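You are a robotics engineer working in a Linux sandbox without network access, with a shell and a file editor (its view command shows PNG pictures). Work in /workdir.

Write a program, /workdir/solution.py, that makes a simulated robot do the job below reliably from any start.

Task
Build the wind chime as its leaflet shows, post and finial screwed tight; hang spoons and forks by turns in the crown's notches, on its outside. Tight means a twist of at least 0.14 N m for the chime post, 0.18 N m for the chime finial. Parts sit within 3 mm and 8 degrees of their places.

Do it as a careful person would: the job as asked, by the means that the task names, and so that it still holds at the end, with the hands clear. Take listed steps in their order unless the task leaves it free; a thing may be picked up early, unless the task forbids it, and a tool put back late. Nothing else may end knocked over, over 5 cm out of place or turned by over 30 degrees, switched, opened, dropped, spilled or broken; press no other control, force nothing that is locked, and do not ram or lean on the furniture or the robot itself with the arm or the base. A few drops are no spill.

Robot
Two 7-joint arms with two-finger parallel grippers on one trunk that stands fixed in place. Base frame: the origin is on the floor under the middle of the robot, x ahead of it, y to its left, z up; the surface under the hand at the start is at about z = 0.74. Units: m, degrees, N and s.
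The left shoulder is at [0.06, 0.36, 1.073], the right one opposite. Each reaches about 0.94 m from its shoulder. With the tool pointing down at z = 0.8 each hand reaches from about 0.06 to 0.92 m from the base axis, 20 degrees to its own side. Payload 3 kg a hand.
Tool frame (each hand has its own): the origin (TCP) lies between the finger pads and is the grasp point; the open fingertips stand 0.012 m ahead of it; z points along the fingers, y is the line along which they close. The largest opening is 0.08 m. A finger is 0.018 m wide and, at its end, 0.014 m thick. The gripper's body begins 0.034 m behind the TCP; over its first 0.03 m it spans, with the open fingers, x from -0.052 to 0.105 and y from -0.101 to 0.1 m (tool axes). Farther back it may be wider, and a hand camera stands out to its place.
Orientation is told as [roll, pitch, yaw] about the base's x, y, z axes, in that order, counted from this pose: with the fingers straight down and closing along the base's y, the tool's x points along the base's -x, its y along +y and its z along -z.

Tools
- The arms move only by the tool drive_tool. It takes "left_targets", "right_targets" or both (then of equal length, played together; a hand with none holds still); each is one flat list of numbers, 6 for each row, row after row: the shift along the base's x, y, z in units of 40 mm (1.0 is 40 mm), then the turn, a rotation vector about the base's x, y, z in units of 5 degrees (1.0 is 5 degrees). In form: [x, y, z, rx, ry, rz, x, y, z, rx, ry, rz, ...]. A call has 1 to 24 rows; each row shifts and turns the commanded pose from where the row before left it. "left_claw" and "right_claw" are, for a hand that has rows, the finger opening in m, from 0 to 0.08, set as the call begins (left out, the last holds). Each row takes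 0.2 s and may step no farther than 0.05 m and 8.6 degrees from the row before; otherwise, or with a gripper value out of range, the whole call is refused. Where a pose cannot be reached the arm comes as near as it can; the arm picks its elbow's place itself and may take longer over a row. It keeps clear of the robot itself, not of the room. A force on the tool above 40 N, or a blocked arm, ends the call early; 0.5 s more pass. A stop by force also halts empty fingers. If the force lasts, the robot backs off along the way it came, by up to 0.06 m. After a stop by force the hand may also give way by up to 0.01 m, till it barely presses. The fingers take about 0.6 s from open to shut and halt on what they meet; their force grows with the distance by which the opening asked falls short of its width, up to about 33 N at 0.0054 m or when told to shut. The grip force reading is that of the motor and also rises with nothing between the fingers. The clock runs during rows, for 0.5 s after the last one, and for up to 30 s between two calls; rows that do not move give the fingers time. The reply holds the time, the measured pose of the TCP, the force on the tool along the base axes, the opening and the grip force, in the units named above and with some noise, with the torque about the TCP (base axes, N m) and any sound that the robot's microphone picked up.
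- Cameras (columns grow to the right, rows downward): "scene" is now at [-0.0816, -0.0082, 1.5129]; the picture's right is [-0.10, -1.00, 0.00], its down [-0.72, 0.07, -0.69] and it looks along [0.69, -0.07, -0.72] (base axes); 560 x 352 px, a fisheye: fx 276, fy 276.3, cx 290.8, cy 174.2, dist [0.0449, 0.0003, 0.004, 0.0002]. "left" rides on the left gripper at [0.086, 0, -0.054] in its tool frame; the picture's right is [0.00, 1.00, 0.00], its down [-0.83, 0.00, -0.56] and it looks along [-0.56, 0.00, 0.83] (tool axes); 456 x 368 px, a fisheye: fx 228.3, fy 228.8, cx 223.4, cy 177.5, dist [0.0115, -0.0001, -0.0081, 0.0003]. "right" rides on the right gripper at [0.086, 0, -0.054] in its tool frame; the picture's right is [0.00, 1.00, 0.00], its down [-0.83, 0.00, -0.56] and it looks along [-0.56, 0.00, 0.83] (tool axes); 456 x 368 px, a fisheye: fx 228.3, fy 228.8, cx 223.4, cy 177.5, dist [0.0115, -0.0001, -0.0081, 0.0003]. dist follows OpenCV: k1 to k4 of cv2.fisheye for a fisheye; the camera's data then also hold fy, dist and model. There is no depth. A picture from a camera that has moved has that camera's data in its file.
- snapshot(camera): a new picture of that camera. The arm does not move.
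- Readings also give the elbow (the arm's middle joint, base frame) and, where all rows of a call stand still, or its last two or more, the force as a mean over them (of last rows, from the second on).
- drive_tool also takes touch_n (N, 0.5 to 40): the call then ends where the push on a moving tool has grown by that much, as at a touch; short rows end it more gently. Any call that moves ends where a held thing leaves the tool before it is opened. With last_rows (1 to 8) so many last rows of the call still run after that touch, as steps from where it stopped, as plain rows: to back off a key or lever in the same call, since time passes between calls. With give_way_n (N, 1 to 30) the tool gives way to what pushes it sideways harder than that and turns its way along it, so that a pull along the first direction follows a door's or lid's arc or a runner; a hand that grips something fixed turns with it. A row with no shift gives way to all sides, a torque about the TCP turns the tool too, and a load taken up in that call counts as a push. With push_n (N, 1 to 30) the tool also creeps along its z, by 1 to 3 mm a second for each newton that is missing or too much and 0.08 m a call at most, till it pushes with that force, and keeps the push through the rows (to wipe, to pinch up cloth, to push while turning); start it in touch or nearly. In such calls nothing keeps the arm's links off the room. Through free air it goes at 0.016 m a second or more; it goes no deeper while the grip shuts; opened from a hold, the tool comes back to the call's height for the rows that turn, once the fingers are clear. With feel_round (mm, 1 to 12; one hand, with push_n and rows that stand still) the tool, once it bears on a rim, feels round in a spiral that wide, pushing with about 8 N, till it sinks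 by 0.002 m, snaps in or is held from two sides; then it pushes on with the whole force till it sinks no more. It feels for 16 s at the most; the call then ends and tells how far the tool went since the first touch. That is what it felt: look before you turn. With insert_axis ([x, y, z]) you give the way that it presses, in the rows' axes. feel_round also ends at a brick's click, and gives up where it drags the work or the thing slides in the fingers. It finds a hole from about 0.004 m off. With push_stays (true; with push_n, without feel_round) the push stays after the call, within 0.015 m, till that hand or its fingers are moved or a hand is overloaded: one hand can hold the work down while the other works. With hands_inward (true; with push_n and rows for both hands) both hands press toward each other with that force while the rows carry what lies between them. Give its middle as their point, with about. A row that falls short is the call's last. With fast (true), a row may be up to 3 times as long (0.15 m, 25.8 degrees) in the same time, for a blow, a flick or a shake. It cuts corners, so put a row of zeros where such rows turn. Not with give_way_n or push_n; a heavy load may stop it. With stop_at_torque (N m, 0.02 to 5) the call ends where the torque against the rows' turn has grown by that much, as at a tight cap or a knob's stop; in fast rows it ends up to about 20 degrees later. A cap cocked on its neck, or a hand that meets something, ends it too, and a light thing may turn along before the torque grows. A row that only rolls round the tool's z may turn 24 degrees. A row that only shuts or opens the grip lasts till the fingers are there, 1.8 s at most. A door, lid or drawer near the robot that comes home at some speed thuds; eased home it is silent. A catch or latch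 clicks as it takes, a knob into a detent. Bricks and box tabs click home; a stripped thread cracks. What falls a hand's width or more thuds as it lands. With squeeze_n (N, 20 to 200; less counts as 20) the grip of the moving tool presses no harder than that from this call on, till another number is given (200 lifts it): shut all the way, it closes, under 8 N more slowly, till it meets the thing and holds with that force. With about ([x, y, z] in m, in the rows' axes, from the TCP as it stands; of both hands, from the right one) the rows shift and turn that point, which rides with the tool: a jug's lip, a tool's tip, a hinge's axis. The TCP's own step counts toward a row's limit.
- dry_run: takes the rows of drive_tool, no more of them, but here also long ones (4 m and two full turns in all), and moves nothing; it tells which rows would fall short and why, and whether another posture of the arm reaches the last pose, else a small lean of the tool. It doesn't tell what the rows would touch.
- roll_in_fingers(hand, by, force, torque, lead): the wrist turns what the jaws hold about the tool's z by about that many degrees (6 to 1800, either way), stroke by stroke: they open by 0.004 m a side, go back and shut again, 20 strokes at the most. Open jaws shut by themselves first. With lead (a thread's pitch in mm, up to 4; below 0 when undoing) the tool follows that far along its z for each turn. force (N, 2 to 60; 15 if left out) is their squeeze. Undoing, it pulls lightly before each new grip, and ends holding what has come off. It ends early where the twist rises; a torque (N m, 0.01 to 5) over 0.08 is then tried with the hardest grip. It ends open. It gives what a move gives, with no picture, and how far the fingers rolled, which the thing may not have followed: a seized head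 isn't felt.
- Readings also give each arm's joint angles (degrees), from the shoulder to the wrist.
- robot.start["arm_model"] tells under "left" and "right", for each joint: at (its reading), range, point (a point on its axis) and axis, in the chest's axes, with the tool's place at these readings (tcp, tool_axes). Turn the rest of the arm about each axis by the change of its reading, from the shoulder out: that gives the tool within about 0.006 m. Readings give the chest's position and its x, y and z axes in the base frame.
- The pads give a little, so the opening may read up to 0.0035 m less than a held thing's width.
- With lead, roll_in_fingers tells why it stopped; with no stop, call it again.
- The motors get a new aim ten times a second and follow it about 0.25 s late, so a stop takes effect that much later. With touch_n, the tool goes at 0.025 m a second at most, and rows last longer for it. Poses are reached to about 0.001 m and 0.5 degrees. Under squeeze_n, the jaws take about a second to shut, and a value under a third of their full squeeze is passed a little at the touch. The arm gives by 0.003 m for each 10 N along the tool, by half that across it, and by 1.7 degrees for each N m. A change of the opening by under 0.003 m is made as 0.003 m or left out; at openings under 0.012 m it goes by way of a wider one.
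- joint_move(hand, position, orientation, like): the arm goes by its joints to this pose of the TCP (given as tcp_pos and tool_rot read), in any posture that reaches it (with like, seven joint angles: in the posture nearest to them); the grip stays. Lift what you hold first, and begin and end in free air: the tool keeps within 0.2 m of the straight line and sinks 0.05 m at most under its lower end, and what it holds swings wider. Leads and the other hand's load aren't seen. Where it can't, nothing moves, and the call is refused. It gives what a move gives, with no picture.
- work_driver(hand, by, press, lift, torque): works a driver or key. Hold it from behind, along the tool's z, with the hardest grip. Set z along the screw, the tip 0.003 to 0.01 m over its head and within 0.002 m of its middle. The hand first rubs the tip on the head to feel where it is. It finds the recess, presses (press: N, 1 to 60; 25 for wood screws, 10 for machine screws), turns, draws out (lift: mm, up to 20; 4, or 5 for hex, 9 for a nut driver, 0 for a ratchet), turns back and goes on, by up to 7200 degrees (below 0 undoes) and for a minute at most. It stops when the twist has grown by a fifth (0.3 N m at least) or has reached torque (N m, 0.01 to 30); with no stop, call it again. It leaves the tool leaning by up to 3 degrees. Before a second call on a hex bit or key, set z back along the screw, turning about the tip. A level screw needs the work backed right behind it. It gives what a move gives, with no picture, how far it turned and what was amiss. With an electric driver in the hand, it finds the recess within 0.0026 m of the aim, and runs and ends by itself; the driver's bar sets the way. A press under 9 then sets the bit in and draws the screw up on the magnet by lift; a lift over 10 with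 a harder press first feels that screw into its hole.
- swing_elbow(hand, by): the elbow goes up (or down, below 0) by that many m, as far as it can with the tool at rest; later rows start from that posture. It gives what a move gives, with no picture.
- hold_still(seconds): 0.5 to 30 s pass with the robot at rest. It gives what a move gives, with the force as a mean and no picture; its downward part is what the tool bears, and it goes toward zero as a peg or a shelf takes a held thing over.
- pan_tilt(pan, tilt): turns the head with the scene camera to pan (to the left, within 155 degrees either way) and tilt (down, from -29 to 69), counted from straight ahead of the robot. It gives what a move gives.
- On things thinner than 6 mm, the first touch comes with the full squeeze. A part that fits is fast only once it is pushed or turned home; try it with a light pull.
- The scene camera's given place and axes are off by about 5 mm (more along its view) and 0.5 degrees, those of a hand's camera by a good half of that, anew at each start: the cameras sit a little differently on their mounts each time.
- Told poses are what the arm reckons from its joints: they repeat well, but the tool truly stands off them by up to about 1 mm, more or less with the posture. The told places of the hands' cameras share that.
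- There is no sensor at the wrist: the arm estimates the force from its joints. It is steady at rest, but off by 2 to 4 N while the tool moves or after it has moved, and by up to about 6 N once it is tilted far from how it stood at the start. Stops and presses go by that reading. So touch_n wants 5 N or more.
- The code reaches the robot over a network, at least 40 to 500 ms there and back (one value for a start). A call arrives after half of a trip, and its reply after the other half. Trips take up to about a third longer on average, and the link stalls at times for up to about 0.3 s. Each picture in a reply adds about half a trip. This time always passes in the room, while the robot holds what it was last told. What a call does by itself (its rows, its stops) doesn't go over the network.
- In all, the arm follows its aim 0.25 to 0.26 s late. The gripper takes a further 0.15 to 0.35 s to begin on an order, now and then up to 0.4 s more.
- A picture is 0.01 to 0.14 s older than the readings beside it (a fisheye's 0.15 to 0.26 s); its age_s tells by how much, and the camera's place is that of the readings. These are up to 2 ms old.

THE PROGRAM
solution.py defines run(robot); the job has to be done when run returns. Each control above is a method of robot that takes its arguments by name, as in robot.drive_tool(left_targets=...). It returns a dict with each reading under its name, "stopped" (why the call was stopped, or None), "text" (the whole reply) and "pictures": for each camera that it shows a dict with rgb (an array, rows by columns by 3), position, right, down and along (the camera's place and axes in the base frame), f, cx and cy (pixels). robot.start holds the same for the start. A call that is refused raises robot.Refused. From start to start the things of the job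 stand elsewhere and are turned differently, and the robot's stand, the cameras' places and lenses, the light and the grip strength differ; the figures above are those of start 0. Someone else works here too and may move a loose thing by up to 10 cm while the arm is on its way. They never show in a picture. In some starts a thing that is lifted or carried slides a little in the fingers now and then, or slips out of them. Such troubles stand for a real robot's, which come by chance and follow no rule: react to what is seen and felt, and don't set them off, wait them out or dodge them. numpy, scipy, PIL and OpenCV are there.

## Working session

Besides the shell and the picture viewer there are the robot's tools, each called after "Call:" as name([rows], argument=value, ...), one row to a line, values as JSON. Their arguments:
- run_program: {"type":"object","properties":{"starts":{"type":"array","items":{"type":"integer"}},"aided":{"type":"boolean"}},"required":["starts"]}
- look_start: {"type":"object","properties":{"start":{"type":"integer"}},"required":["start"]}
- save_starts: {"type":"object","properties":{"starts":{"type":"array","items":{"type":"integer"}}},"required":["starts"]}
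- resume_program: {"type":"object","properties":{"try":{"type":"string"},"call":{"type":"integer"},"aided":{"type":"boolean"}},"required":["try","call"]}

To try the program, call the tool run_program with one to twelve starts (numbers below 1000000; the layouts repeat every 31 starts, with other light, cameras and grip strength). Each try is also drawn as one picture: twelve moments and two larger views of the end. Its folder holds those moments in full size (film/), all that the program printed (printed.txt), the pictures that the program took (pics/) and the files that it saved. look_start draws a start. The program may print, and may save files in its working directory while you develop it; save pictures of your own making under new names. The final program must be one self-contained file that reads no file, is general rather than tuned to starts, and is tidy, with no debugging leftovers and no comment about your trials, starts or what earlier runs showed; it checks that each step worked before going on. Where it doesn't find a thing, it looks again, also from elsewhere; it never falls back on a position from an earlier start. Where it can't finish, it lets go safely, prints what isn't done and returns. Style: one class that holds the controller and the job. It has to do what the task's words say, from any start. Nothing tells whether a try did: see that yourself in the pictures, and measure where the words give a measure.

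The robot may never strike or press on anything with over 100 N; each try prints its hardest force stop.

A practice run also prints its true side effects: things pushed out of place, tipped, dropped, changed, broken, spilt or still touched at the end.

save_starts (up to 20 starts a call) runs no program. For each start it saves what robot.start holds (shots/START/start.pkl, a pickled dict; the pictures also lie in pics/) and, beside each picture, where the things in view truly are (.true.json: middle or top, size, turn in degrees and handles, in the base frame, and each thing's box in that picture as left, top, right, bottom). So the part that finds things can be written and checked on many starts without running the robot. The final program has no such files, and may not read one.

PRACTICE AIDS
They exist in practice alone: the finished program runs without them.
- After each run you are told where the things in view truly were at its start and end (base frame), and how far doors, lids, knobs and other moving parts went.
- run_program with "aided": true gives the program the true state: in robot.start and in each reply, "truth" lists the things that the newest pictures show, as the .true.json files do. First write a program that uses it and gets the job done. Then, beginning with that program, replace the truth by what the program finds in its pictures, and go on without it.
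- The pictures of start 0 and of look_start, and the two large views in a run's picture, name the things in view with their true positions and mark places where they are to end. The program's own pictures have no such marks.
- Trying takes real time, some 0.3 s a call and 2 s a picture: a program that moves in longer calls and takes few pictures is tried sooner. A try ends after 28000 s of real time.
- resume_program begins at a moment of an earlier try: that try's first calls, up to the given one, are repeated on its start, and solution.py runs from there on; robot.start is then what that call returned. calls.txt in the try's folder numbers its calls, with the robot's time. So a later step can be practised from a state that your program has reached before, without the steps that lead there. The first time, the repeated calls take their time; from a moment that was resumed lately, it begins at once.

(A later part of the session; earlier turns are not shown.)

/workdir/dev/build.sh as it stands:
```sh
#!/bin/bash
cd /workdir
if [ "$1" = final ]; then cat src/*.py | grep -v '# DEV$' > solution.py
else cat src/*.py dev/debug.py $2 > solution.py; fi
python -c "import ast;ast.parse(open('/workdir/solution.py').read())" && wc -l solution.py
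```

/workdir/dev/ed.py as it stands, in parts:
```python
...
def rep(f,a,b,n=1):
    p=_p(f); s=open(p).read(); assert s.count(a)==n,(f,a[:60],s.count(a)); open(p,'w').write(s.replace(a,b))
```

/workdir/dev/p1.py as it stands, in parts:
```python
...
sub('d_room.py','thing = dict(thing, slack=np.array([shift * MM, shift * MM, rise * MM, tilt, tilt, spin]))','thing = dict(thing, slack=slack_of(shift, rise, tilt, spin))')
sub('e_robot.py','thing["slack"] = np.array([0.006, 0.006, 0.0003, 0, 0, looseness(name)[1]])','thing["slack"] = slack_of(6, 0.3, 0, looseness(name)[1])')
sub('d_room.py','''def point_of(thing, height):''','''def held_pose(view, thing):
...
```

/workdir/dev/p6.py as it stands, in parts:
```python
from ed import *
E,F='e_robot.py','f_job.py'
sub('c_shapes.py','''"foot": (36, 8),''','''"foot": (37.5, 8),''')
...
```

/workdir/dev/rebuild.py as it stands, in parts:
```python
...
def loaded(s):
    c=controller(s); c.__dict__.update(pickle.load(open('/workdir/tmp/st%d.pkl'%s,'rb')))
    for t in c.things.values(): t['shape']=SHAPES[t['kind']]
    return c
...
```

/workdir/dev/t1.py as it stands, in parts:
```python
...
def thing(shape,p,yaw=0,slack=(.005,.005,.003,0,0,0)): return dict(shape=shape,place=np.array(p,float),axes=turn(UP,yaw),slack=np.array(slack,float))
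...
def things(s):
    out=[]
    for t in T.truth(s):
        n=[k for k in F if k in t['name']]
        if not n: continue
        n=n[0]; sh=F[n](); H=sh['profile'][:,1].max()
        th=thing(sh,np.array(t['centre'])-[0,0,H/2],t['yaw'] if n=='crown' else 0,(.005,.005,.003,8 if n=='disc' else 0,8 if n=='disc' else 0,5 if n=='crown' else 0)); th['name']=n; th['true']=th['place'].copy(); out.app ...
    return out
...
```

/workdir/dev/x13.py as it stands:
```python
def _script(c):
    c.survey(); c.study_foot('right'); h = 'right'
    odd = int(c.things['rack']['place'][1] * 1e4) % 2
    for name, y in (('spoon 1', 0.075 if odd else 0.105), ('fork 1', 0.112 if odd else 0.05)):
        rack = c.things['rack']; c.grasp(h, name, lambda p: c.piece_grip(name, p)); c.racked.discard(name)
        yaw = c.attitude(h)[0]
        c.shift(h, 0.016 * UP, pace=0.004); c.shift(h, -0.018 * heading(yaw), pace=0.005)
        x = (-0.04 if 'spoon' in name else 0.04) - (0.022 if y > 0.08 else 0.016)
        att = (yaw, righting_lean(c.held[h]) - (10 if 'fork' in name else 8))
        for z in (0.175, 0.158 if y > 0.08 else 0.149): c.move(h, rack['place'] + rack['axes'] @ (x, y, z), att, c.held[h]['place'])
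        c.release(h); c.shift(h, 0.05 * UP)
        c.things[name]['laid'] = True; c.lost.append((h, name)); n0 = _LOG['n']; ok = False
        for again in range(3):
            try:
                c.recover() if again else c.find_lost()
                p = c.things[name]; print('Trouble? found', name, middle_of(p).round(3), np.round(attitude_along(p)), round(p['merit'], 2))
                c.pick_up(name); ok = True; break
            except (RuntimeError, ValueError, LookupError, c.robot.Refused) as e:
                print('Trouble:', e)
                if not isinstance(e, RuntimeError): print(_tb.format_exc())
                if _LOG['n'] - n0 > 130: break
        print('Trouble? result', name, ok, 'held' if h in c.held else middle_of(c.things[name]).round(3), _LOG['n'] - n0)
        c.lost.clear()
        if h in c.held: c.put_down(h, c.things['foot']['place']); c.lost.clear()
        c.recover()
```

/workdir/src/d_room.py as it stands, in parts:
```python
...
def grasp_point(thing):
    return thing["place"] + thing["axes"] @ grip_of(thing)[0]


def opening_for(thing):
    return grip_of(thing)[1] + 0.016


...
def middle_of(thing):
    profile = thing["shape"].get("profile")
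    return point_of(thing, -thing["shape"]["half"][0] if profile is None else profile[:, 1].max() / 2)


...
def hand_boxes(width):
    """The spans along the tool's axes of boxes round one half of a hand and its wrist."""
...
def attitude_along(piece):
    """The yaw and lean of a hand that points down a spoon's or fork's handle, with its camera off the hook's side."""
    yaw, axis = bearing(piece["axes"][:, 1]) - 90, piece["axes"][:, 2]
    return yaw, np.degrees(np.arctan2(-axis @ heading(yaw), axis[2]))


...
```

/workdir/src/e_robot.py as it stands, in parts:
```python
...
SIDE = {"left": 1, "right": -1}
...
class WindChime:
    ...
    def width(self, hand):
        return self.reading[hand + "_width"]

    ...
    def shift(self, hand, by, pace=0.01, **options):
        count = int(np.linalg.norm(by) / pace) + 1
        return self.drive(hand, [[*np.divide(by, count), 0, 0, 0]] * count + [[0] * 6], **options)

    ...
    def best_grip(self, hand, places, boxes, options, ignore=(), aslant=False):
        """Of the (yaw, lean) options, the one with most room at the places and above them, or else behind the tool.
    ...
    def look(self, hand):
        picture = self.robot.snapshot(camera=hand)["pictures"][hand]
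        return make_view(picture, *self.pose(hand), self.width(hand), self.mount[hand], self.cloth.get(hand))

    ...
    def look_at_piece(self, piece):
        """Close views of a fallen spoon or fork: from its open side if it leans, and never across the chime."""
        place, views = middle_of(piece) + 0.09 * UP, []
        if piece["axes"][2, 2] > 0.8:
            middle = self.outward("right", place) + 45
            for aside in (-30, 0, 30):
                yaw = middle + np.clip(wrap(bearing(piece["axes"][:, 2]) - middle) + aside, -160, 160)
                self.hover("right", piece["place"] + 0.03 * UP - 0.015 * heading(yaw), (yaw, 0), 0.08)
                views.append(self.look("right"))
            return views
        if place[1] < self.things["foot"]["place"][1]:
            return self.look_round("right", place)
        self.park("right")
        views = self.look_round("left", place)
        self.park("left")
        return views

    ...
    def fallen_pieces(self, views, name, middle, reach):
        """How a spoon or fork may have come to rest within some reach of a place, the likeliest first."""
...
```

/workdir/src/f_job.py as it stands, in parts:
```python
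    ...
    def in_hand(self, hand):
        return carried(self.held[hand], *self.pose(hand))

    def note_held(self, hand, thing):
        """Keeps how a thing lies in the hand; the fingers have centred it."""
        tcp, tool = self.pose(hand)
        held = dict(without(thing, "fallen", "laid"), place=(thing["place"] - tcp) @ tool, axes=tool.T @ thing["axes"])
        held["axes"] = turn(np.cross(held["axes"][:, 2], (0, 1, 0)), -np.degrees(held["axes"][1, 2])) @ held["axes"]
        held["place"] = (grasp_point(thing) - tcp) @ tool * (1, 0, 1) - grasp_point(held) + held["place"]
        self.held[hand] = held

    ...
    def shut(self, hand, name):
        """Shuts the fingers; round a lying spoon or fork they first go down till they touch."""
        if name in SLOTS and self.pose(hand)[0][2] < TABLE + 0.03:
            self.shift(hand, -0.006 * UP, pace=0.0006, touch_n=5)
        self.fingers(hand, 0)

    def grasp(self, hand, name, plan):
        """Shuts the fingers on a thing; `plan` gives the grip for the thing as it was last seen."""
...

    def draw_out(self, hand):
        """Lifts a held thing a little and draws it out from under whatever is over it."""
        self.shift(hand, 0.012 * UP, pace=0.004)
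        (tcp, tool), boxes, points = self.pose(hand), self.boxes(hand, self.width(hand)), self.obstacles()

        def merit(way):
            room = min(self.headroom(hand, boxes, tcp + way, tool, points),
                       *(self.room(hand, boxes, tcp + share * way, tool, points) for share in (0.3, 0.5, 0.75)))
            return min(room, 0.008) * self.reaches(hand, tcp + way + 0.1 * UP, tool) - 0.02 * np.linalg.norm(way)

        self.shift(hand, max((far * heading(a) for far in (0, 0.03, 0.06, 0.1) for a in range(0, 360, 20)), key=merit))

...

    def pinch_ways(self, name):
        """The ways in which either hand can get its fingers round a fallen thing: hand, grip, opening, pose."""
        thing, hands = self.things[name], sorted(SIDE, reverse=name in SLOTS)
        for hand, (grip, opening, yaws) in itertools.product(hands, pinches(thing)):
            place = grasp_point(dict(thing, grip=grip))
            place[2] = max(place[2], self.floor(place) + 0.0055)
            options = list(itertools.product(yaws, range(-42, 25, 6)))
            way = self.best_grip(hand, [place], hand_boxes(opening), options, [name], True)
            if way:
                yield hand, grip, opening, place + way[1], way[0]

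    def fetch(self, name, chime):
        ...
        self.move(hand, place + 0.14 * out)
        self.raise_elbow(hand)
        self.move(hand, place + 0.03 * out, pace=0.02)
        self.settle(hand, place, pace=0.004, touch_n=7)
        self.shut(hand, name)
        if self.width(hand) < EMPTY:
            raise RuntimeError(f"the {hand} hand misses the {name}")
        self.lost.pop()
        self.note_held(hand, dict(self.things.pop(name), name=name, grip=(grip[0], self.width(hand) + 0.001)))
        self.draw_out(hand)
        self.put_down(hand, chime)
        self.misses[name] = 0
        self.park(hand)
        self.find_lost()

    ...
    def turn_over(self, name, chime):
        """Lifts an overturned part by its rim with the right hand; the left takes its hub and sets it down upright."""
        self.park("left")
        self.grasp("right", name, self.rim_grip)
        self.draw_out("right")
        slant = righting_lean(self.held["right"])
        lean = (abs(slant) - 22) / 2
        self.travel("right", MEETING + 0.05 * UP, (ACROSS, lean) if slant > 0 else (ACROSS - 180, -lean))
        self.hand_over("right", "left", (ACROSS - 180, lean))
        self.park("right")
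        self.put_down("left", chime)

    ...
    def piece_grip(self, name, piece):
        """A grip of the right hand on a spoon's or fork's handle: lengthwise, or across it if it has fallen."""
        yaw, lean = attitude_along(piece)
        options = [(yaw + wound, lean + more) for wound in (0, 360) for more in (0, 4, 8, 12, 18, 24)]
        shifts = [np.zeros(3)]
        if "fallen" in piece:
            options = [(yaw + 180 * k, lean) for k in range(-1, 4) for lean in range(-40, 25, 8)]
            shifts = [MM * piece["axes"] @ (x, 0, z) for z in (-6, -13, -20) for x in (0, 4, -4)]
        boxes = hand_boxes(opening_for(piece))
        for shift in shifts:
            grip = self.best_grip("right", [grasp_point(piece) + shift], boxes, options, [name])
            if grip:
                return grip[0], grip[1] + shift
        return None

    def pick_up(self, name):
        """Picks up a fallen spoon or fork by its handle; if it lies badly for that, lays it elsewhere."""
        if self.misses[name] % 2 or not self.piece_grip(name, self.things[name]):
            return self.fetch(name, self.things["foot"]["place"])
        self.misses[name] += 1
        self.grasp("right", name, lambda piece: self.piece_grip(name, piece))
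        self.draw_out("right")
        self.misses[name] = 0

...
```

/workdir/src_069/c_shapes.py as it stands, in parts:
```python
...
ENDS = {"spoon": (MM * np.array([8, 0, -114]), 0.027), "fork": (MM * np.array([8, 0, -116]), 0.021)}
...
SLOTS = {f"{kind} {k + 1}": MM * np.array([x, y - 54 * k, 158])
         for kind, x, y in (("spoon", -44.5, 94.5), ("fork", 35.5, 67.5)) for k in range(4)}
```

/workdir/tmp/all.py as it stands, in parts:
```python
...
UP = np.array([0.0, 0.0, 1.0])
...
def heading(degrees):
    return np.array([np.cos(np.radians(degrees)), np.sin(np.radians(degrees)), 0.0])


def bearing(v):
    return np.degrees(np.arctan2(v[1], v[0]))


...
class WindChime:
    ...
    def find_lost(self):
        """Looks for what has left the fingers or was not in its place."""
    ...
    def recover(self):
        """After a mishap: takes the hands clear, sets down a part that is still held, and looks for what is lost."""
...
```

View /workdir/runs/071_start130/film.png

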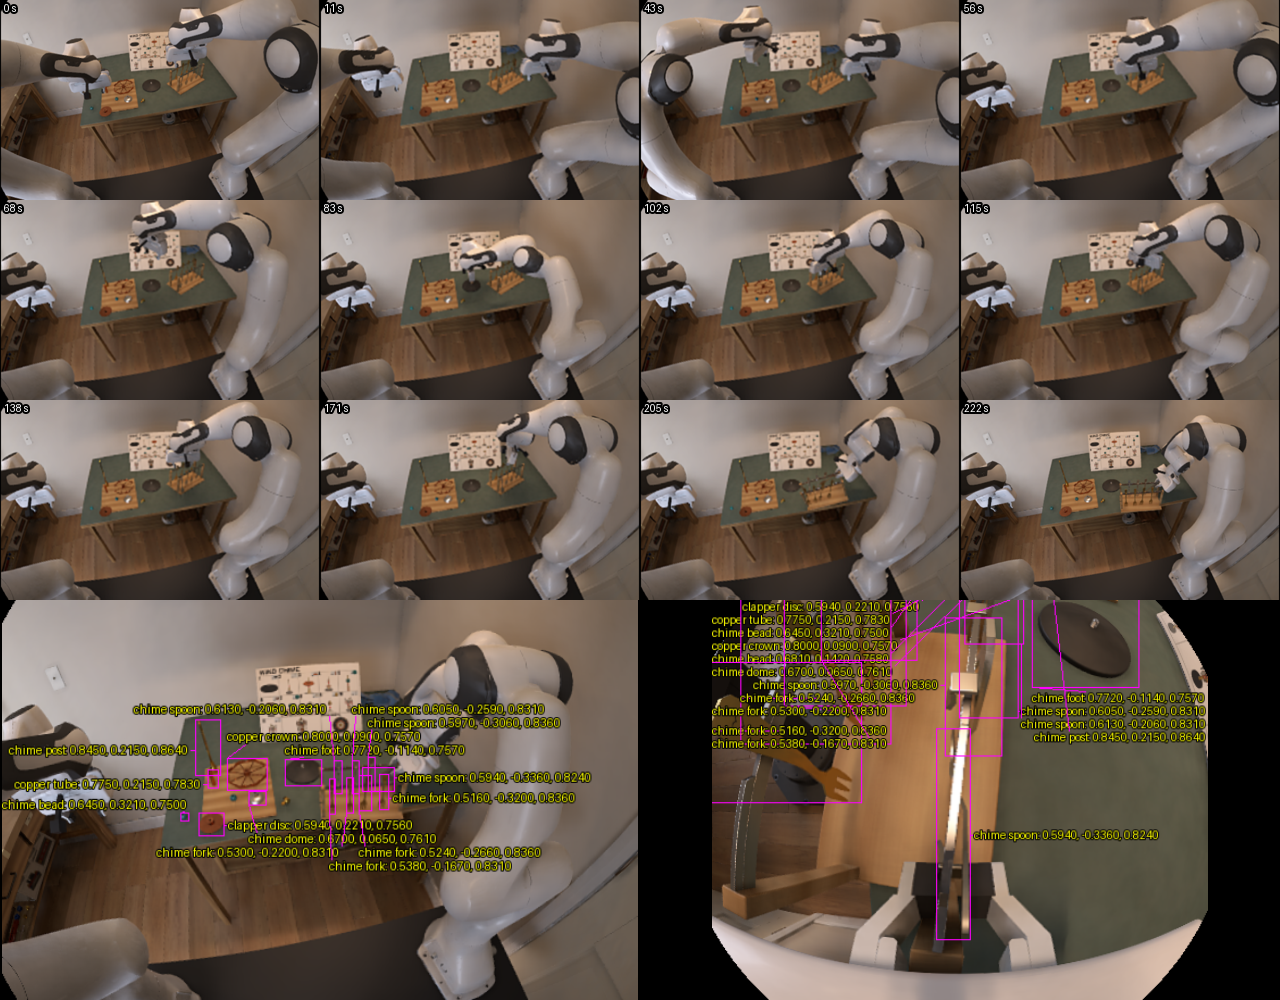

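```bash
cd /workdir; cat src/c_shapes.py; grep -n "def " src/d_room.py
```

```text
# ---------------------------------------------------------------- the parts, in mm

def lathe(*profile, bore=False):
    """A turned body from its radii and heights, bottom to top."""
    top = profile[-1][1]
    end = [(4, top), (4, top - 1)] if bore else [(0, top)]
    return np.array([(0, profile[0][1]), *profile, *end], float) * MM


def slab(corners, origin, first, second, thickness):
    """The edges of a flat polygon of some thickness: two ends and two face normals each."""
    first, second = np.array(first, float), np.array(second, float)
    face = np.cross(first, second)
    points = origin + np.array(corners, float) @ [first, second]
    sides = unit(np.cross(np.roll(points, -1, 0) - points, face))
    half, wires = face * thickness / 2, []
    for i, (a, b) in enumerate(zip(points, np.roll(points, -1, 0))):
        wires += [((a + s * half) * MM, (b + s * half) * MM, s * face, sides[i]) for s in (-1, 1)]
        if thickness > 5:
            wires.append(((a - half) * MM, (a + half) * MM, sides[i - 1], sides[i]))
    return np.array(wires)


def block(middle, size):
    x, y = size[0] / 2, size[1] / 2
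    return slab([(-x, -y), (x, -y), (x, y), (-x, y)], np.array(middle), (1, 0, 0), (0, 1, 0), size[2])


def mirrored(half):
    return list(half) + [(-y, z) for y, z in reversed(half)]


def crown_rim():
    """Eight notched sides; the x axis goes through a notch."""
    side = mirrored([(29, 0.5), (29, 13.7), (8.5, 13.7), (6, 8.2)])
    wires = np.vstack([slab(side, 70 * heading(a), heading(a + 90), UP, 2.5) for a in range(0, 360, 45)])
    return wires[np.abs(wires[:, 0, 2] - wires[:, 1, 2]) < 0.01]


def crown_marks():
    """Points along the spokes and the rim, and in the gaps between, each with a weight."""
    ends = 75.8 * np.array([heading(a + 22.5) for a in range(0, 361, 45)])
    sides = np.linspace(ends[:-1], ends[1:], 6)[:-1]
    points = [*np.linspace(0.2 * ends[1:], 0.9 * ends[1:], 6) + 1.5 * UP, *sides + 2 * UP, *sides[[0, 1, 4]] + 11 * UP]
    gaps = [(r * heading(a) + 1.5 * UP, -1) for r in (35, 48) for a in range(0, 360, 45)]
    return [(point, 1) for point in np.vstack(points)] + 3 * gaps


def round_marks(*circles):
    """Points on circles of some radius and height, each with its circle's weight."""
    return [(r * heading(a) + z * UP, weight) for r, z, weight in circles for a in range(0, 360, 20)]


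def cutlery(lower):
    """A hanging spoon or fork from the top of its handle down; its hook points along x."""
    handle = [(2.4, -84), (2.8, -58), (4.2, -40), (6.5, -22), (7.4, -14), (7, -4), (4.5, 0)]
    wires = slab(mirrored(lower + handle), np.zeros(3), (0, 1, 0), UP, 2.3)
    wires[:, :2, 0] += np.interp(wires[:, :2, 2], [-0.084, -0.058], [0.008, 0])
    return wires


def rack():
    parts = [block((0, 0, 5), (150, 258, 10))]
    for x in (-40, 40):
        parts.append(slab(mirrored([(119, 120), (119, 132.5)]), np.array([x, 0, 0]), (0, 1, 0), UP, 2.5))
        parts += [block((x, y, 73), (16, 10, 126)) for y in (-124, 124)]
    return np.vstack(parts)


BALL = [(8, 0), (10.2, 2.5), (11.3, 5), (12, 10), (11.3, 15), (10.2, 17.3), (8, 19.6)]
SHAPES = {
    "foot": dict(profile=lathe((68, 0), (68, 5.5), (65, 8.5), (12, 22), (4, 22), (4, 34)), colour="iron",
                 rings=[(8, (10, 62, 1), (74, 86, -1))]),
    "post": dict(profile=lathe((12.2, 0), (12.2, 28.5), (7.7, 35), (7.7, 50), (3.7, 50), (3.7, 233)), colour="brass",
                 rings=[(z, (0, 3.5, 1), (16, 24, -1)) for z in (20, 45, 90, 140, 190)], half=(0.1165, 0.004)),
    "disc": dict(profile=lathe((41.6, 0), (41.6, 3), (11.8, 3), (11.8, 15.8), bore=True), colour="copper",
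                 rings=[(5, (0, 38, 1), (47, 58, -1))]),
    "tube": dict(profile=lathe((7.8, 0), (7.8, 70), bore=True), colour="copper",
                 rings=[(z, (0, 5, 1), (16, 24, -1)) for z in (12, 35, 60)], half=(0.035, 0.008)),
    "bead": dict(profile=lathe(*BALL, bore=True), colour="teal", rings=[(10, (0, 9, 1), (18, 26, -0.7))]),
    "crown": dict(profile=lathe((11.8, 0), (11.8, 18), bore=True), wires=crown_rim(), colour="copper",
                  rings=[(9, (67, 77, 1), (0, 10, 0.4), (84, 95, -1), (30, 58, -0.4))]),
    "dome": dict(profile=lathe((29.5, 0), (29.5, 1.2), (26.5, 7.5), (19.6, 12.8), (9.8, 15.5), (9.8, 26), bore=True),
                 colour="silver", rings=[(12, (0, 24, 1), (36, 46, -1))]),
    "finial": dict(profile=lathe((8.6, 0), (8.6, 3), (13, 4.6), (13, 14.6), (5, 17.5), (7.3, 24.5), (1.2, 33)),
                   colour="brass", rings=[(10, (0, 11, 1), (24, 32, -1))]),
    "peg": dict(profile=lathe((3.5, 0), (3.5, 16))),
    "board": dict(wires=block((0, 0, 4), (300, 250, 8)), colour="wood", half=(0.15, 0.125)),
    "rack": dict(wires=rack(), colour="wood", half=(0.075, 0.129)),
    "spoon": dict(wires=cutlery([(4, -136), (10, -129), (13.5, -114), (10.5, -99), (3, -92)]), colour="silver",
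                  half=(0.068, 0.005)),
    "fork": dict(wires=cutlery([(9.5, -136), (10.5, -116), (9.5, -100), (3, -91)]), colour="brass",
                 half=(0.068, 0.005)),
}

# Height of the grasp point over a thing's base, and the thing's width there.
GRIPS = {"foot": (37.5, 8), "post": (210, 7.8), "disc": (20.5, 24), "tube": (63, 16), "bead": (13.5, 23.5),
         "crown": (20, 23), "dome": (29, 20), "finial": (11, 26), "spoon": (-6, 14), "fork": (-6, 14)}
# Other grasp points and widths: the bowl or the tines, and further places along a spoon or fork.
ENDS = {"spoon": (MM * np.array([8, 0, -114]), 0.027), "fork": (MM * np.array([8, 0, -116]), 0.021)}
PINCHES = [(MM * np.array([x, 0, z]), width * MM) for x, z, width in ((0, -16, 14), (0, -45, 8), (4, -70, 5))]
# Tilts at which a part may come to rest after a fall.
TILTS = {"disc": [22], "dome": [25, 132], "crown": [], "bead": [60, 90], "finial": [38, 90, 118]}
# Where the flat parts show their colour (weight 1), and where they don't (-1).
MARKS = {"crown": crown_marks(), "disc": round_marks((20, 1.5, 1), (33, 1.5, 1), (39.5, 1.5, 1), (44, 1.5, -1)),
         "dome": round_marks((27, 1, 1), (18, 8, 1), (8, 18, 1), (33, 0, -1))}
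# What goes on the post, with the height of its base over the foot's.
STACK = {"disc": 72, "tube": 88, "bead 1": 158, "crown": 178, "bead 2": 196, "dome": 216, "finial": 242}
SEATS = {"post": 22, **STACK}
STUD_TOP, POST_TOP = 0.034, 0.255
# How far the post's ledge lies under its tip, and the finial's knurl over its base.
LEDGE, KNURL = 0.0115, 0.01
# Places round a guess, a step apart, the nearest first.
LATTICE = sorted((a * heading(0) + b * heading(60) for a in range(-3, 4) for b in range(-3, 4) if abs(a + b) < 4),
                 key=lambda place: (round(place @ place), -place[0]))
# In the rack's axes: a place between two spoons at which its rail can be held, and the tops of the handles.
RAIL = MM * np.array([-40, 13.5, 134])
SLOTS = {f"{kind} {k + 1}": MM * np.array([x, y - 54 * k, 158])
         for kind, x, y in (("spoon", -44.5, 94.5), ("fork", 35.5, 67.5)) for k in range(4)}
5:def new_thing(kind, place, yaw=0.0):
9:def refit(views, thing, shift, rise, tilt=0.0, spin=0.0, reaches=(4, 3, 2, 2, 1.5, 1.5)):
16:def best_fit(views, trials, last=(3, 2, 2)):
25:def relocate(views, thing, step, rise, tilt=0.0, spin=0.0, count=19, lifts=(0,), spins=(0,)):
33:def colour_pose(views, thing, flip):
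37:    def axes(pose):
40:    def cost(poses):
52:def tipped_pose(views, thing, floor, tilt):
60:def resting_pose(views, thing, floor):
76:def tint(view, thing):
85:def held_pose(views, thing):
103:def carried(held, tcp, tool):
108:def point_of(thing, height):
112:def grip_of(thing):
118:def grasp_point(thing):
122:def opening_for(thing):
126:def without(thing, *keys):
130:def stands(thing):
134:def overturned(thing):
138:def radius_of(thing):
142:def middle_of(thing):
147:def tipped(thing, toward, degrees, floor):
154:def surface(thing):
168:def hand_boxes(width):
179:def forearm(shoulder, tcp, tool, along=None):
189:def forearm_balls(shoulder, tcp, tool):
196:def gap(boxes, tcp, tool, points):
205:def corners(boxes, tcp, tool):
210:def in_rack(rack, name):
215:def inside(plate, points):
221:def looseness(thing):
229:def upright_guesses(kind, place):
235:def toppled(kind, middle, toward, tilt, flip):
242:def leaning_guesses(kind, rack):
254:def lying_guesses(kind, place, yaw):
261:def likeness(views, piece):
273:def fallen_poses(views, guesses, known):
290:def rim_grips(thing):
299:def pinches(thing):
316:def attitude_along(piece):
322:def righting_lean(held):
327:def laying_lean(held, lean):
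```

```bash
cd /workdir; sed -n 108,336p src/d_room.py; cat dev/t91.py; cat dev/rebuild.py
```

```text
def point_of(thing, height):
    return thing["place"] + height * thing["axes"][:, 2]


def grip_of(thing):
    """The grasp point in a thing's own axes and its width there: the usual ones, unless it has others for now."""
    height, width = GRIPS[thing["kind"]]
    return thing.get("grip", (height * MM * UP, width * MM))


def grasp_point(thing):
    return thing["place"] + thing["axes"] @ grip_of(thing)[0]


def opening_for(thing):
    return grip_of(thing)[1] + 0.016


def without(thing, *keys):
    return {key: value for key, value in thing.items() if key not in keys}


def stands(thing):
    return thing["axes"][2, 2] > 0.975


def overturned(thing):
    return int(thing["kind"] in MARKS and thing["axes"][2, 2] < -0.5)


def radius_of(thing):
    return np.linalg.norm((surface(thing) - thing["place"]) @ thing["axes"][:, :2], axis=1).max()


def middle_of(thing):
    profile = thing["shape"].get("profile")
    return point_of(thing, -thing["shape"]["half"][0] if profile is None else profile[:, 1].max() / 2)


def tipped(thing, toward, degrees, floor):
    """An upright part tipped toward a heading about its middle, and resting on a floor."""
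    other = dict(thing, axes=turn(heading(toward + 90), degrees) @ turn(UP, bearing(thing["axes"][:, 0])))
    other["place"] = other["place"] + middle_of(thing) - middle_of(other)
    return dict(other, place=other["place"] + (floor - surface(other)[:, 2].min()) * UP)


def surface(thing):
    """Points all over a thing."""
    shape = thing["shape"]
    if "surface" not in shape:
        points = [along_wires(shape["wires"], 0.008)[0]] if "wires" in shape else []
        profile = shape.get("profile", [])
        for a, b in zip(profile[1:], profile[2:]):
            for r, z in np.linspace(a, b, int(np.linalg.norm(b - a) / 0.006) + 1, endpoint=False):
                angle = np.linspace(0, 2 * np.pi, int(r / MM) + 4, endpoint=False)
                points.append(np.stack([r * np.cos(angle), r * np.sin(angle), np.full_like(angle, z)], 1))
        shape["surface"] = np.vstack(points)
    return thing["place"] + shape["surface"] @ thing["axes"].T


def hand_boxes(width):
    """The spans along the tool's axes of boxes round one half of a hand and its wrist."""
    w = width / 2 / MM
    return MM * np.array([
        [(-9, 9), (w, w + 14), (5, 12)], [(-9, 9), (w, w + 24), (-5, 5)],
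        [(-11, 11), (w, w + 30), (-12, -5)], [(-11, 11), (w, w + 36), (-34, -12)],
        [(-24, 24), (0, 101), (-50, -34)], [(-32, 32), (0, 101), (-110, -50)],
        [(-52, -24), (0, 18), (-85, -41)], [(24, 96), (0, 20), (-85, -47)], [(96, 115), (0, 20), (-90, -60)],
        [(-55, 55), (0, 55), (-200, -110)], [(-90, 90), (0, 90), (-330, -200)]])


def forearm(shoulder, tcp, tool, along=None):
    """The wrist's middle and the forearm's direction, with the elbow over the arm; `along` guesses the latter."""
    span = tcp - 0.207 * tool[:, 2] - shoulder
    along = span if along is None else along
    span = span - 0.088 * unit(along - (along @ tool[:, 2]) * tool[:, 2])
    length = np.linalg.norm(span)
    slope = 12 + np.degrees(np.arccos(min((length ** 2 + 0.393 ** 2 - 0.327 ** 2) / (2 * 0.393 * length), 1)))
    return shoulder + span, turn(heading(bearing(span) + 90), slope) @ span / length


def forearm_balls(shoulder, tcp, tool):
    """The middles of balls that fill the forearm, which bulges to the inner side of the wrist."""
    wrist, along = forearm(shoulder, tcp, tool, forearm(shoulder, tcp, tool)[1])
    back_and_aside = [(0, 0), (0, 40), (0, 75), (60, 65), (120, 50), (180, 30), (240, 0)]
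    return wrist - MM * np.dot(back_and_aside, [along, np.sign(shoulder[1]) * unit(np.cross(along, tool[:, 2]))])


def gap(boxes, tcp, tool, points):
    """The distance from a hand's boxes to the nearest point."""
    local = (points - tcp) @ tool
    local[:, 1] = np.abs(local[:, 1])
    local = local[((local > boxes[..., 0].min(0) - 0.03) & (local < boxes[..., 1].max(0) + 0.03)).all(1)]
    beyond = np.maximum(np.maximum(boxes[..., 0] - local[:, None], local[:, None] - boxes[..., 1]), 0)
    return float(np.sqrt((beyond ** 2).sum(-1).min(initial=0.03 ** 2)))


def corners(boxes, tcp, tool):
    local = np.array([boxes[:, [0, 1, 2], [x, 1, z]] * (1, y, 1) for x in (0, 1) for y in (-1, 1) for z in (0, 1)])
    return tcp + local.reshape(-1, 3) @ tool.T


def in_rack(rack, name):
    """A spoon or fork as it hangs on its rail."""
    return dict(new_thing(name.split()[0], rack["place"] + rack["axes"] @ SLOTS[name]), axes=rack["axes"])


def inside(plate, points):
    """How far points lie within the outline of the board or the rack."""
    local = (points - plate["place"]) @ plate["axes"]
    return (plate["shape"]["half"] - np.abs(local[..., :2])).min(-1)


def looseness(thing):
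    """How many degrees a loose thing's tilt and heading may be off from what was last seen."""
    if not stands(thing):
        return 4, 4
    return {"disc": (4, 0), "dome": (2, 0), "crown": (1, 6), "board": (0, 3), "rack": (0, 3),
            "post": (0.5, 0), "spoon": (2, 2), "fork": (2, 2)}.get(thing["kind"], (0, 0))


def upright_guesses(kind, place):
    return [new_thing(kind, place, yaw) for yaw in range(0, 45 if kind == "crown" else 1, 9)]


# ---------------------------------------------------------------- fallen spoons and forks

def toppled(kind, middle, toward, tilt, flip):
    """A spoon or fork whose top is tipped toward a heading, resting on a floor with its middle over a place."""
    axes = turn(UP, toward) @ turn([0, 1, 0], tilt) @ turn(UP, flip)
    piece = dict(new_thing(kind, middle + 0.068 * axes[:, 2]), axes=axes, fallen=True)
    return dict(piece, place=piece["place"] + (middle[2] - surface(piece)[:, 2].min()) * UP)


def leaning_guesses(kind, rack):
    """How a spoon or fork may stand on the rack's base against a rail or an end post; it tends to face as it hung."""
    for (x, side), tilt, flip in itertools.product(((-40, 1), (-40, -1), (40, 1)), (9, 15, 21, 27), (0, 180)):
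        piece = toppled(kind, 0.01 * UP, 90 - 90 * side, tilt, flip)
        piece["bonus"] = 0.1 * (piece["axes"][0, 0] > 0)
        points = surface(piece)
        front = (side * points[(points[:, 2] > 0.118) & (points[:, 2] < 0.134), 0]).max()
        for y in range(-130, 131, 5):
            place = piece["place"] + (x * MM - side * (front + (0.008 if abs(y) > 110 else 0.0012)), y * MM, 0)
            yield dict(piece, place=rack["place"] + rack["axes"] @ place, axes=rack["axes"] @ piece["axes"])


def lying_guesses(kind, place, yaw):
    """The ways in which a spoon or fork may lie about a place, along a heading."""
    rests = [*itertools.product((84, 91), (0, 180)), (90, 90), (90, -90), (62, 180), (73, 180)]
    for toward, rest, along, aside in itertools.product((yaw, yaw + 180), rests, (-16, -8, 0, 8, 16), (-3, 0, 3)):
        yield toppled(kind, place + MM * turn(UP, yaw) @ (along, aside, 0), toward, *rest)


def likeness(views, piece):
    """How well a fitted spoon or fork lies on edges, and stands out in colour from the ground on both sides."""
    heights = np.linspace(-130, -5, 26)
    middle = np.stack([np.interp(heights, [-84, -58], [8, 0]), 0 * heights, heights], 1)
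    aside = np.outer(np.interp(heights, [-136, -114, -99, -90, -58, -22], [15, 18, 16, 8, 8, 12]), (0, 1, 0))
    lines = piece["place"] + MM * np.array([middle, middle - aside, middle + aside]) @ piece["axes"].T
    shares = []
    for view in views:
        shares += list(stands_out(*hues(view, lines))[in_sight(view, lines).all(0)])
    return piece["support"] + 0.6 * sum(shares) / (len(shares) + 8)


def fallen_poses(views, guesses, known):
    """Fits guesses at a fallen spoon or fork, off the points of known things; gives the best at a few places."""
    known = spatial.cKDTree(known)
    for reaches, each, count in (((4, 3), 20, 70), ((4, 3, 2, 2), 1, 3)):
        pieces, guesses = [refit(views, guess, 3, 2, 4, 4, reaches) for guess in guesses], []
        for piece in pieces:
            clear = np.median(known.query(surface(piece))[0]) > 0.007
            piece["merit"] = clear * (likeness(views, piece) + piece.get("bonus", 0))
        for piece in sorted(pieces, key=lambda other: -other["merit"]):
            rivals = sum(apart(middle_of(piece), middle_of(better)) < 0.03 for better in guesses)
            if rivals < each:
                guesses.append(piece)
            if len(guesses) == count:
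                break
    return guesses


def rim_grips(thing):
    """Grips on the rim of an overturned crown or dome, with the hand's yaws."""
    sides = [heading(a) for a in (range(0, 360, 45) if thing["kind"] == "crown" else range(0, 180, 12))]
    for side in sorted(sides, key=lambda way: abs(thing["axes"][2] @ way)):
        if overturned(thing) and abs(thing["axes"][2] @ side) < 0.27:
            grip = (0.07 * side, 0.0025) if thing["kind"] == "crown" else (-0.005 * UP, 0.059)
            yield grip, bearing(thing["axes"] @ side) + np.arange(-270, 271, 180)


def pinches(thing):
    """Any ways of getting the fingers round a fallen thing, the surest first: grip, opening and yaws."""
    if overturned(thing) and thing["kind"] == "crown":
        yield from ((grip, grip[1] + 0.016, yaws) for grip, yaws in rim_grips(thing))
        return
    if thing["kind"] not in ENDS:
        middle = (middle_of(thing) - thing["place"]) @ thing["axes"]
        span = 2 * np.linalg.norm(surface(thing) - middle_of(thing), axis=1).max()
        yield (middle, span), min(span + 0.012, 0.08), range(-220, 241, 10)
        return
    yaw = attitude_along(thing)[0]
    for askew, (point, width) in itertools.product(range(0, 71, 10), [ENDS[thing["kind"]], *PINCHES]):
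        opening = (width + 0.018 * np.sin(np.radians(askew))) / np.cos(np.radians(askew)) + 0.012
        if opening < 0.08 and askew < (25 if width > 0.02 else 90):
            yield (point, width), opening, [yaw + 180 * k + aside for k in range(-1, 4) for aside in {askew, -askew}]


def attitude_along(piece):
    """The yaw and lean of a hand that points down a spoon's or fork's handle, with its camera off the hook's side."""
    yaw, axis = bearing(piece["axes"][:, 1]) - 90, piece["axes"][:, 2]
    return yaw, np.degrees(np.arctan2(-axis @ heading(yaw), axis[2]))


def righting_lean(held):
    """The lean of a hand at which the thing that it holds stands upright."""
    return np.degrees(np.arctan2(-held["axes"][0, 2], -held["axes"][2, 2]))


def laying_lean(held, lean):
    """The lean at which a hand, now at some lean, sets down what it holds: standing if it can, else lying level."""
    upright = righting_lean(held)
    if held["kind"] in ENDS:
        return np.clip(wrap(upright + 100, 180) - 10, -46, 26)
    if "grip" in held:
        return np.clip(lean, -46, 26)
    if abs(upright) > 30:
        return max(upright - np.sign(upright) * (94 if held["kind"] == "finial" else 90), -46)
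    return upright
from rebuild import *
import time
for s,name,ns,true in((130,'fork 4',(900,902,904),(.722,-.266,.816)),(132,'spoon 3',(714,716,720),(.692,-.295,.815))):
    c=loaded(s); V=[c.look('right',n) for n in ns]; r=c.things['rack']
    p=c.fallen_pieces(V,name,np.array(true),0.04)[0]; c.things[name]=p
    print(s,middle_of(p),np.round(attitude_along(p)),'merit %.2f'%p['merit'],'top in rack',(p['place']-r['place'])@r['axes'])
    print('  grip',c.piece_grip(name,p)); t=time.time()
    print('  pinch',[(h,g[0],round(o,3),np.round(a)) for h,g,o,pl,a in itertools.islice(c.pinch_ways(name),2)],round(time.time()-t))
    yaw,lean=attitude_along(p); options=[(yaw+180*k,l) for k in range(-1,4) for l in range(-40,25,8)]
    for op in (0.03,0.024):
      print('  ',op,[(z,x,np.round(g[0]).tolist()) for z in (3,0,-3,-6) for x in (0,-4) if (g:=c.best_grip('right',[grasp_point(p)+MM*p['axes']@(x,0,z)],hand_boxes(op),options,[name]))])
import sys,json,os; sys.path.insert(0,'/workdir/dev')
from r import *
from PIL import Image
import io, contextlib
CASES={118:dict(survey=[13,16,20,23,25,34,38,41,45,48],right=[94,96,99,103],left=[131,134,136,140],foot0=(.824,-.085),foot=(.607,-.029)),
       122:dict(survey=[13,16,20,23,25,34,37,41,45,48],right=[94,98,102,107],left=[137,139,141,146],foot0=(.831,-.165),foot=(.604,-.140))}
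CASES[130]=dict(survey=[13,16,20,23,25,33,36,40,44,46],right=[90,93,95,100],left=[125, 128, 130, 135],foot=(.602,-.081),hung=7)
CASES[132]=dict(survey=[13,17,21,24,27,35,39,42,46,49],right=[101,103,106,110],left=[134, 136, 138, 143],foot=(.607,-.002),hung=2)
def controller(s):
    class R: start=pickle.load(open('/workdir/shots/%d/start.pkl'%s,'rb')); Refused=KeyError
    c=WindChime(R); c.nominal={h:list(c.mount[h]) for h in SIDE}; c.queue=[]
    def look(hand,n=None,width=.08):
        n=n or c.queue.pop(0); f='/workdir/runs/%s_start%d/pics/%03d_%s'%('054' if s<125 else '069',s,n,hand)
        d=json.load(open(f+'.json')); d['rgb']=np.array(Image.open(f+'.png').convert('RGB'))
        m,M=c.nominal[hand]; A=Rotation.from_matrix(np.array([d['right'],d['down'],d['along']])).as_matrix()
        tool=(M.T@A).T
        return make_view(d,np.array(d['position'])-tool@m,tool,width,c.mount[hand],c.cloth.get(hand))
    c.look=look
    for n in ('move','park','hover'): setattr(c,n,lambda *a,**k:None)
    return c
def loaded(s):
    c=controller(s); c.__dict__.update(pickle.load(open('/workdir/tmp/st%d.pkl'%s,'rb')))
    for t in c.things.values(): t['shape']=SHAPES[t['kind']]
    return c
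if __name__=='__main__':
    s=int(sys.argv[1]); C=CASES[s]; c=controller(s)
    with contextlib.redirect_stdout(io.StringIO()):
        c.queue=list(C['survey']); c.survey()
        c.queue=list(C['right']); a=c.study_foot('right')
        c.things['foot']=new_thing('foot',(*C['foot'],TABLE)); c.queue=list(C['left']); b=c.study_foot('left')
    print(a,b,{n:t['place'].round(3).tolist() for n,t in c.things.items() if n not in SLOTS})
    for n in ('post','tube'): c.things['peg of the '+n]=new_thing('peg',c.things[n]['place'])
    for n in (list(SEATS) if s!=122 else ['post','disc','tube','bead 1']): c.build_in(n)
    if 'hung' in C:
        c.things['crown']['axes']=turn(UP,{130:-109,132:-103}[s]); c.find_on_post=lambda *a:True; c.count_notches(); del c.find_on_post
        for n in list(SLOTS)[:C['hung']]: c.things[n]=c.hung_at(n); c.racked.discard(n); c.built.append(n)
        c.racked.discard(list(SLOTS)[C['hung']])
    for v in c.views['left']+c.views['right']: v['colours']={}
    pickle.dump({k:v for k,v in c.__dict__.items() if k not in ('robot','reading','look','move','park','hover','queue','nominal')},open('/workdir/tmp/st%d.pkl'%s,'wb'))
```

```bash
cd /workdir/dev; cat > /tmp/e1.py <<'EOF'
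import sys; sys.path.insert(0,'/workdir/dev')
from ed import rep
rep('d_room.py','''def forearm(shoulder, tcp, tool, along=None):''','''def swept_boxes(width):
    """Like hand_boxes, with the space that the fingers pass as they shut."""
    return hand_boxes(width) * [(1, 1), (0, 1), (1, 1)]


def forearm(shoulder, tcp, tool, along=None):''')
rep('d_room.py','''def overturned(thing):''','''def propped(thing):
    return thing["kind"] in ENDS and thing["axes"][2, 2] > 0.8


def overturned(thing):''')
rep('e_robot.py','''        if piece["axes"][2, 2] > 0.8:
''','''        if propped(piece):
''')
rep('c_shapes.py','''# Other grasp points and widths: the bowl or the tines, and further places along a spoon or fork.
''','''# Other grasp points and widths: the bowl or the tines, further places along a spoon or fork, and its top's faces.
''')
rep('c_shapes.py','''# Tilts at which''','''TOP = -0.004 * UP, 0.0023
# Tilts at which''')
rep('f_job.py','''    def draw_out(self, hand):
        """Lifts a held thing a little and draws it out from under whatever is over it."""
''','''    def draw_out(self, hand, thing):
        """Takes a thing just grasped off what it leant on, lifts it a little and draws it from under what is over it."""
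        if propped(thing):
            self.shift(hand, 0.005 * UP - 0.025 * heading(bearing(thing["axes"][:, 2])), pace=0.003)
''')
rep('f_job.py','''        thing, hands = self.things[name], sorted(SIDE, reverse=name in SLOTS)
''','''        thing, hands = self.things[name], sorted(SIDE, reverse=name in SLOTS)
        if propped(thing):
            yield from itertools.islice(self.top_pinches(name), 1)
''')
rep('f_job.py','''            way = self.best_grip(hand, [place], hand_boxes(opening), options, [name], True)
''','''            way = self.best_grip(hand, [place], swept_boxes(opening), options, [name], True)
''')
rep('f_job.py','''    def pinch_ways(self, name):''','''    def top_pinches(self, name):
        """The ways of pinching a leaning spoon or fork where it stands out over its prop, the deepest first."""
        piece, opening = self.things[name], 0.018
        boxes = swept_boxes(opening)
        boxes[0, 2, 1] -= 0.0012  # the fingertips may pass that much closer over the prop
        options = [(attitude_along(piece)[0] + 90 * k, lean) for k in (-1, 1, 3, 5) for lean in (0, 10, -10)]
        for rise in np.arange(0.002, 0.0135, 0.0007):
            place = grasp_point(dict(piece, grip=TOP)) + rise * UP
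            way = self.best_grip("right", [place], boxes, options, [name])
            if way:
                yield "right", TOP, opening, place + way[1], way[0]

    def pinch_ways(self, name):''')
rep('f_job.py','''        self.note_held(hand, dict(self.things.pop(name), name=name, grip=(grip[0], self.width(hand) + 0.001)))
        self.draw_out(hand)
''','''        thing = self.things.pop(name)
        self.note_held(hand, dict(thing, name=name, grip=(grip[0], self.width(hand) + 0.001)))
        self.draw_out(hand, thing)
''')
rep('f_job.py','''        self.grasp("right", name, self.rim_grip)
        self.draw_out("right")
''','''        self.grasp("right", name, self.rim_grip)
        self.draw_out("right", self.in_hand("right"))
''')
rep('f_job.py','''        self.grasp("right", name, lambda piece: self.piece_grip(name, piece))
        self.draw_out("right")
''','''        self.grasp("right", name, lambda piece: self.piece_grip(name, piece))
        self.draw_out("right", self.in_hand("right"))
''')
rep('f_job.py','''        shifts = [np.zeros(3)]
        if "fallen" in piece:
''','''        shifts, boxes = [np.zeros(3)], hand_boxes(opening_for(piece))
        if "fallen" in piece:
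''')
rep('f_job.py','''for z in (-6, -13, -20) for x in (0, 4, -4)]
        boxes = hand_boxes(opening_for(piece))
''','''for z in (-6, -13, -20) for x in (0, 4, -4)]
            boxes = swept_boxes(opening_for(piece))
''')
EOF
cat ed.py; python3 /tmp/e1.py; cd ..; dev/build.sh dev; cd dev; cat > t92.py <<'EOF'
from rebuild import *
import time
for s,name,ns,true in((130,'fork 4',(900,902,904),(.722,-.266,.816)),(132,'spoon 3',(714,716,720),(.692,-.295,.815))):
    c=loaded(s); V=[c.look('right',n) for n in ns]; r=c.things['rack']
    p=c.fallen_pieces(V,name,np.array(true),0.04)[0]; c.things[name]=p
    print(s,middle_of(p),np.round(attitude_along(p)),'merit %.2f'%p['merit'],'top in rack',(p['place']-r['place'])@r['axes'], bearing(r['axes'][:,0]), p['axes'][:,2]@r['axes'])
    print('  grip',c.piece_grip(name,p)); t=time.time()
    print('  pinch',[(h,g[0],round(o,3),(pl-r['place'])@r['axes'],np.round(a)) for h,g,o,pl,a in itertools.islice(c.pinch_ways(name),2)],round(time.time()-t))
EOF
timeout 200 python3 t92.py; grep -h -A2 "shut right spoon\|shut right fork" ../runs/0[56]*_start*/log.txt | grep -B0 "drive r.*, 0\.7[56]" | cut -c1-120 | head -12
```

```text
import re,glob
def _p(path): return glob.glob('/workdir/src/'+path.replace('.py','')+'*.py')[0]
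def sub(path, old, new):
    path=_p(path); s=open(path).read(); assert s.count(old)==1,(path,s.count(old),old[:70]); open(path,'w').write(s.replace(old,new))
def method(path, name, new):
    """replace a whole method (or function) by name"""
    path=_p(path); s=open(path).read()
    m=re.search(r'^( *)def %s\(' % name, s, re.M); ind=m.group(1)
    e=re.compile(r'^(?: {0,%d})\S' % len(ind), re.M).search(s, s.index('\n', m.start())+1)
    end=e.start() if e else len(s)
    tail=s[m.start():end]; blanks=tail[len(tail.rstrip('\n')):]
    open(path,'w').write(s[:m.start()]+(new.strip('\n')+blanks if new.strip() else '')+s[end:])
def rep(f,a,b,n=1):
    p=_p(f); s=open(p).read(); assert s.count(a)==n,(f,a[:60],s.count(a)); open(p,'w').write(s.replace(a,b))
2509 solution.py
130 [ 0.7186 -0.266   0.8181] [ 25. -16.] merit 0.74 top in rack [0.0358 0.1143 0.1431] 25.422243356975624 [0.2676 0.0108 0.9635]
  grip None
  pinch [('right', array([-0.   , -0.   , -0.004]), 0.018, array([0.0347, 0.1113, 0.149 ]), array([-65., -10.]))] 10
132 [ 0.6844 -0.2922  0.8181] [-20. -21.] merit 0.73 top in rack [-0.0388  0.0137  0.1412] -19.497120784594568 [ 0.3526 -0.0267  0.9354]
  grip None
  pinch [('right', array([-0.   , -0.   , -0.004]), 0.018, array([-0.0402,  0.0138,  0.1465]), array([70.,  0.])), ('right', array([ 0.   ,  0.   , -0.045]), np.float64(0.02), array([-0.0547,  0.0149,  0.0991]), array([160., -42.]))] 1
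```

```bash
cd /workdir; python3 - <<'EOF'
s=open('dev/x13.py').read()
s=s.replace("for again in range(3):","for again in range(2):").replace("""                c.recover() if again else c.find_lost()
""","""                c.recover() if again else c.find_lost()
                if h in c.held: return
""")
open('dev/x13.py','w').write(s)
EOF
dev/build.sh dev dev/x13.py
```

```text
2535 solution.py
```

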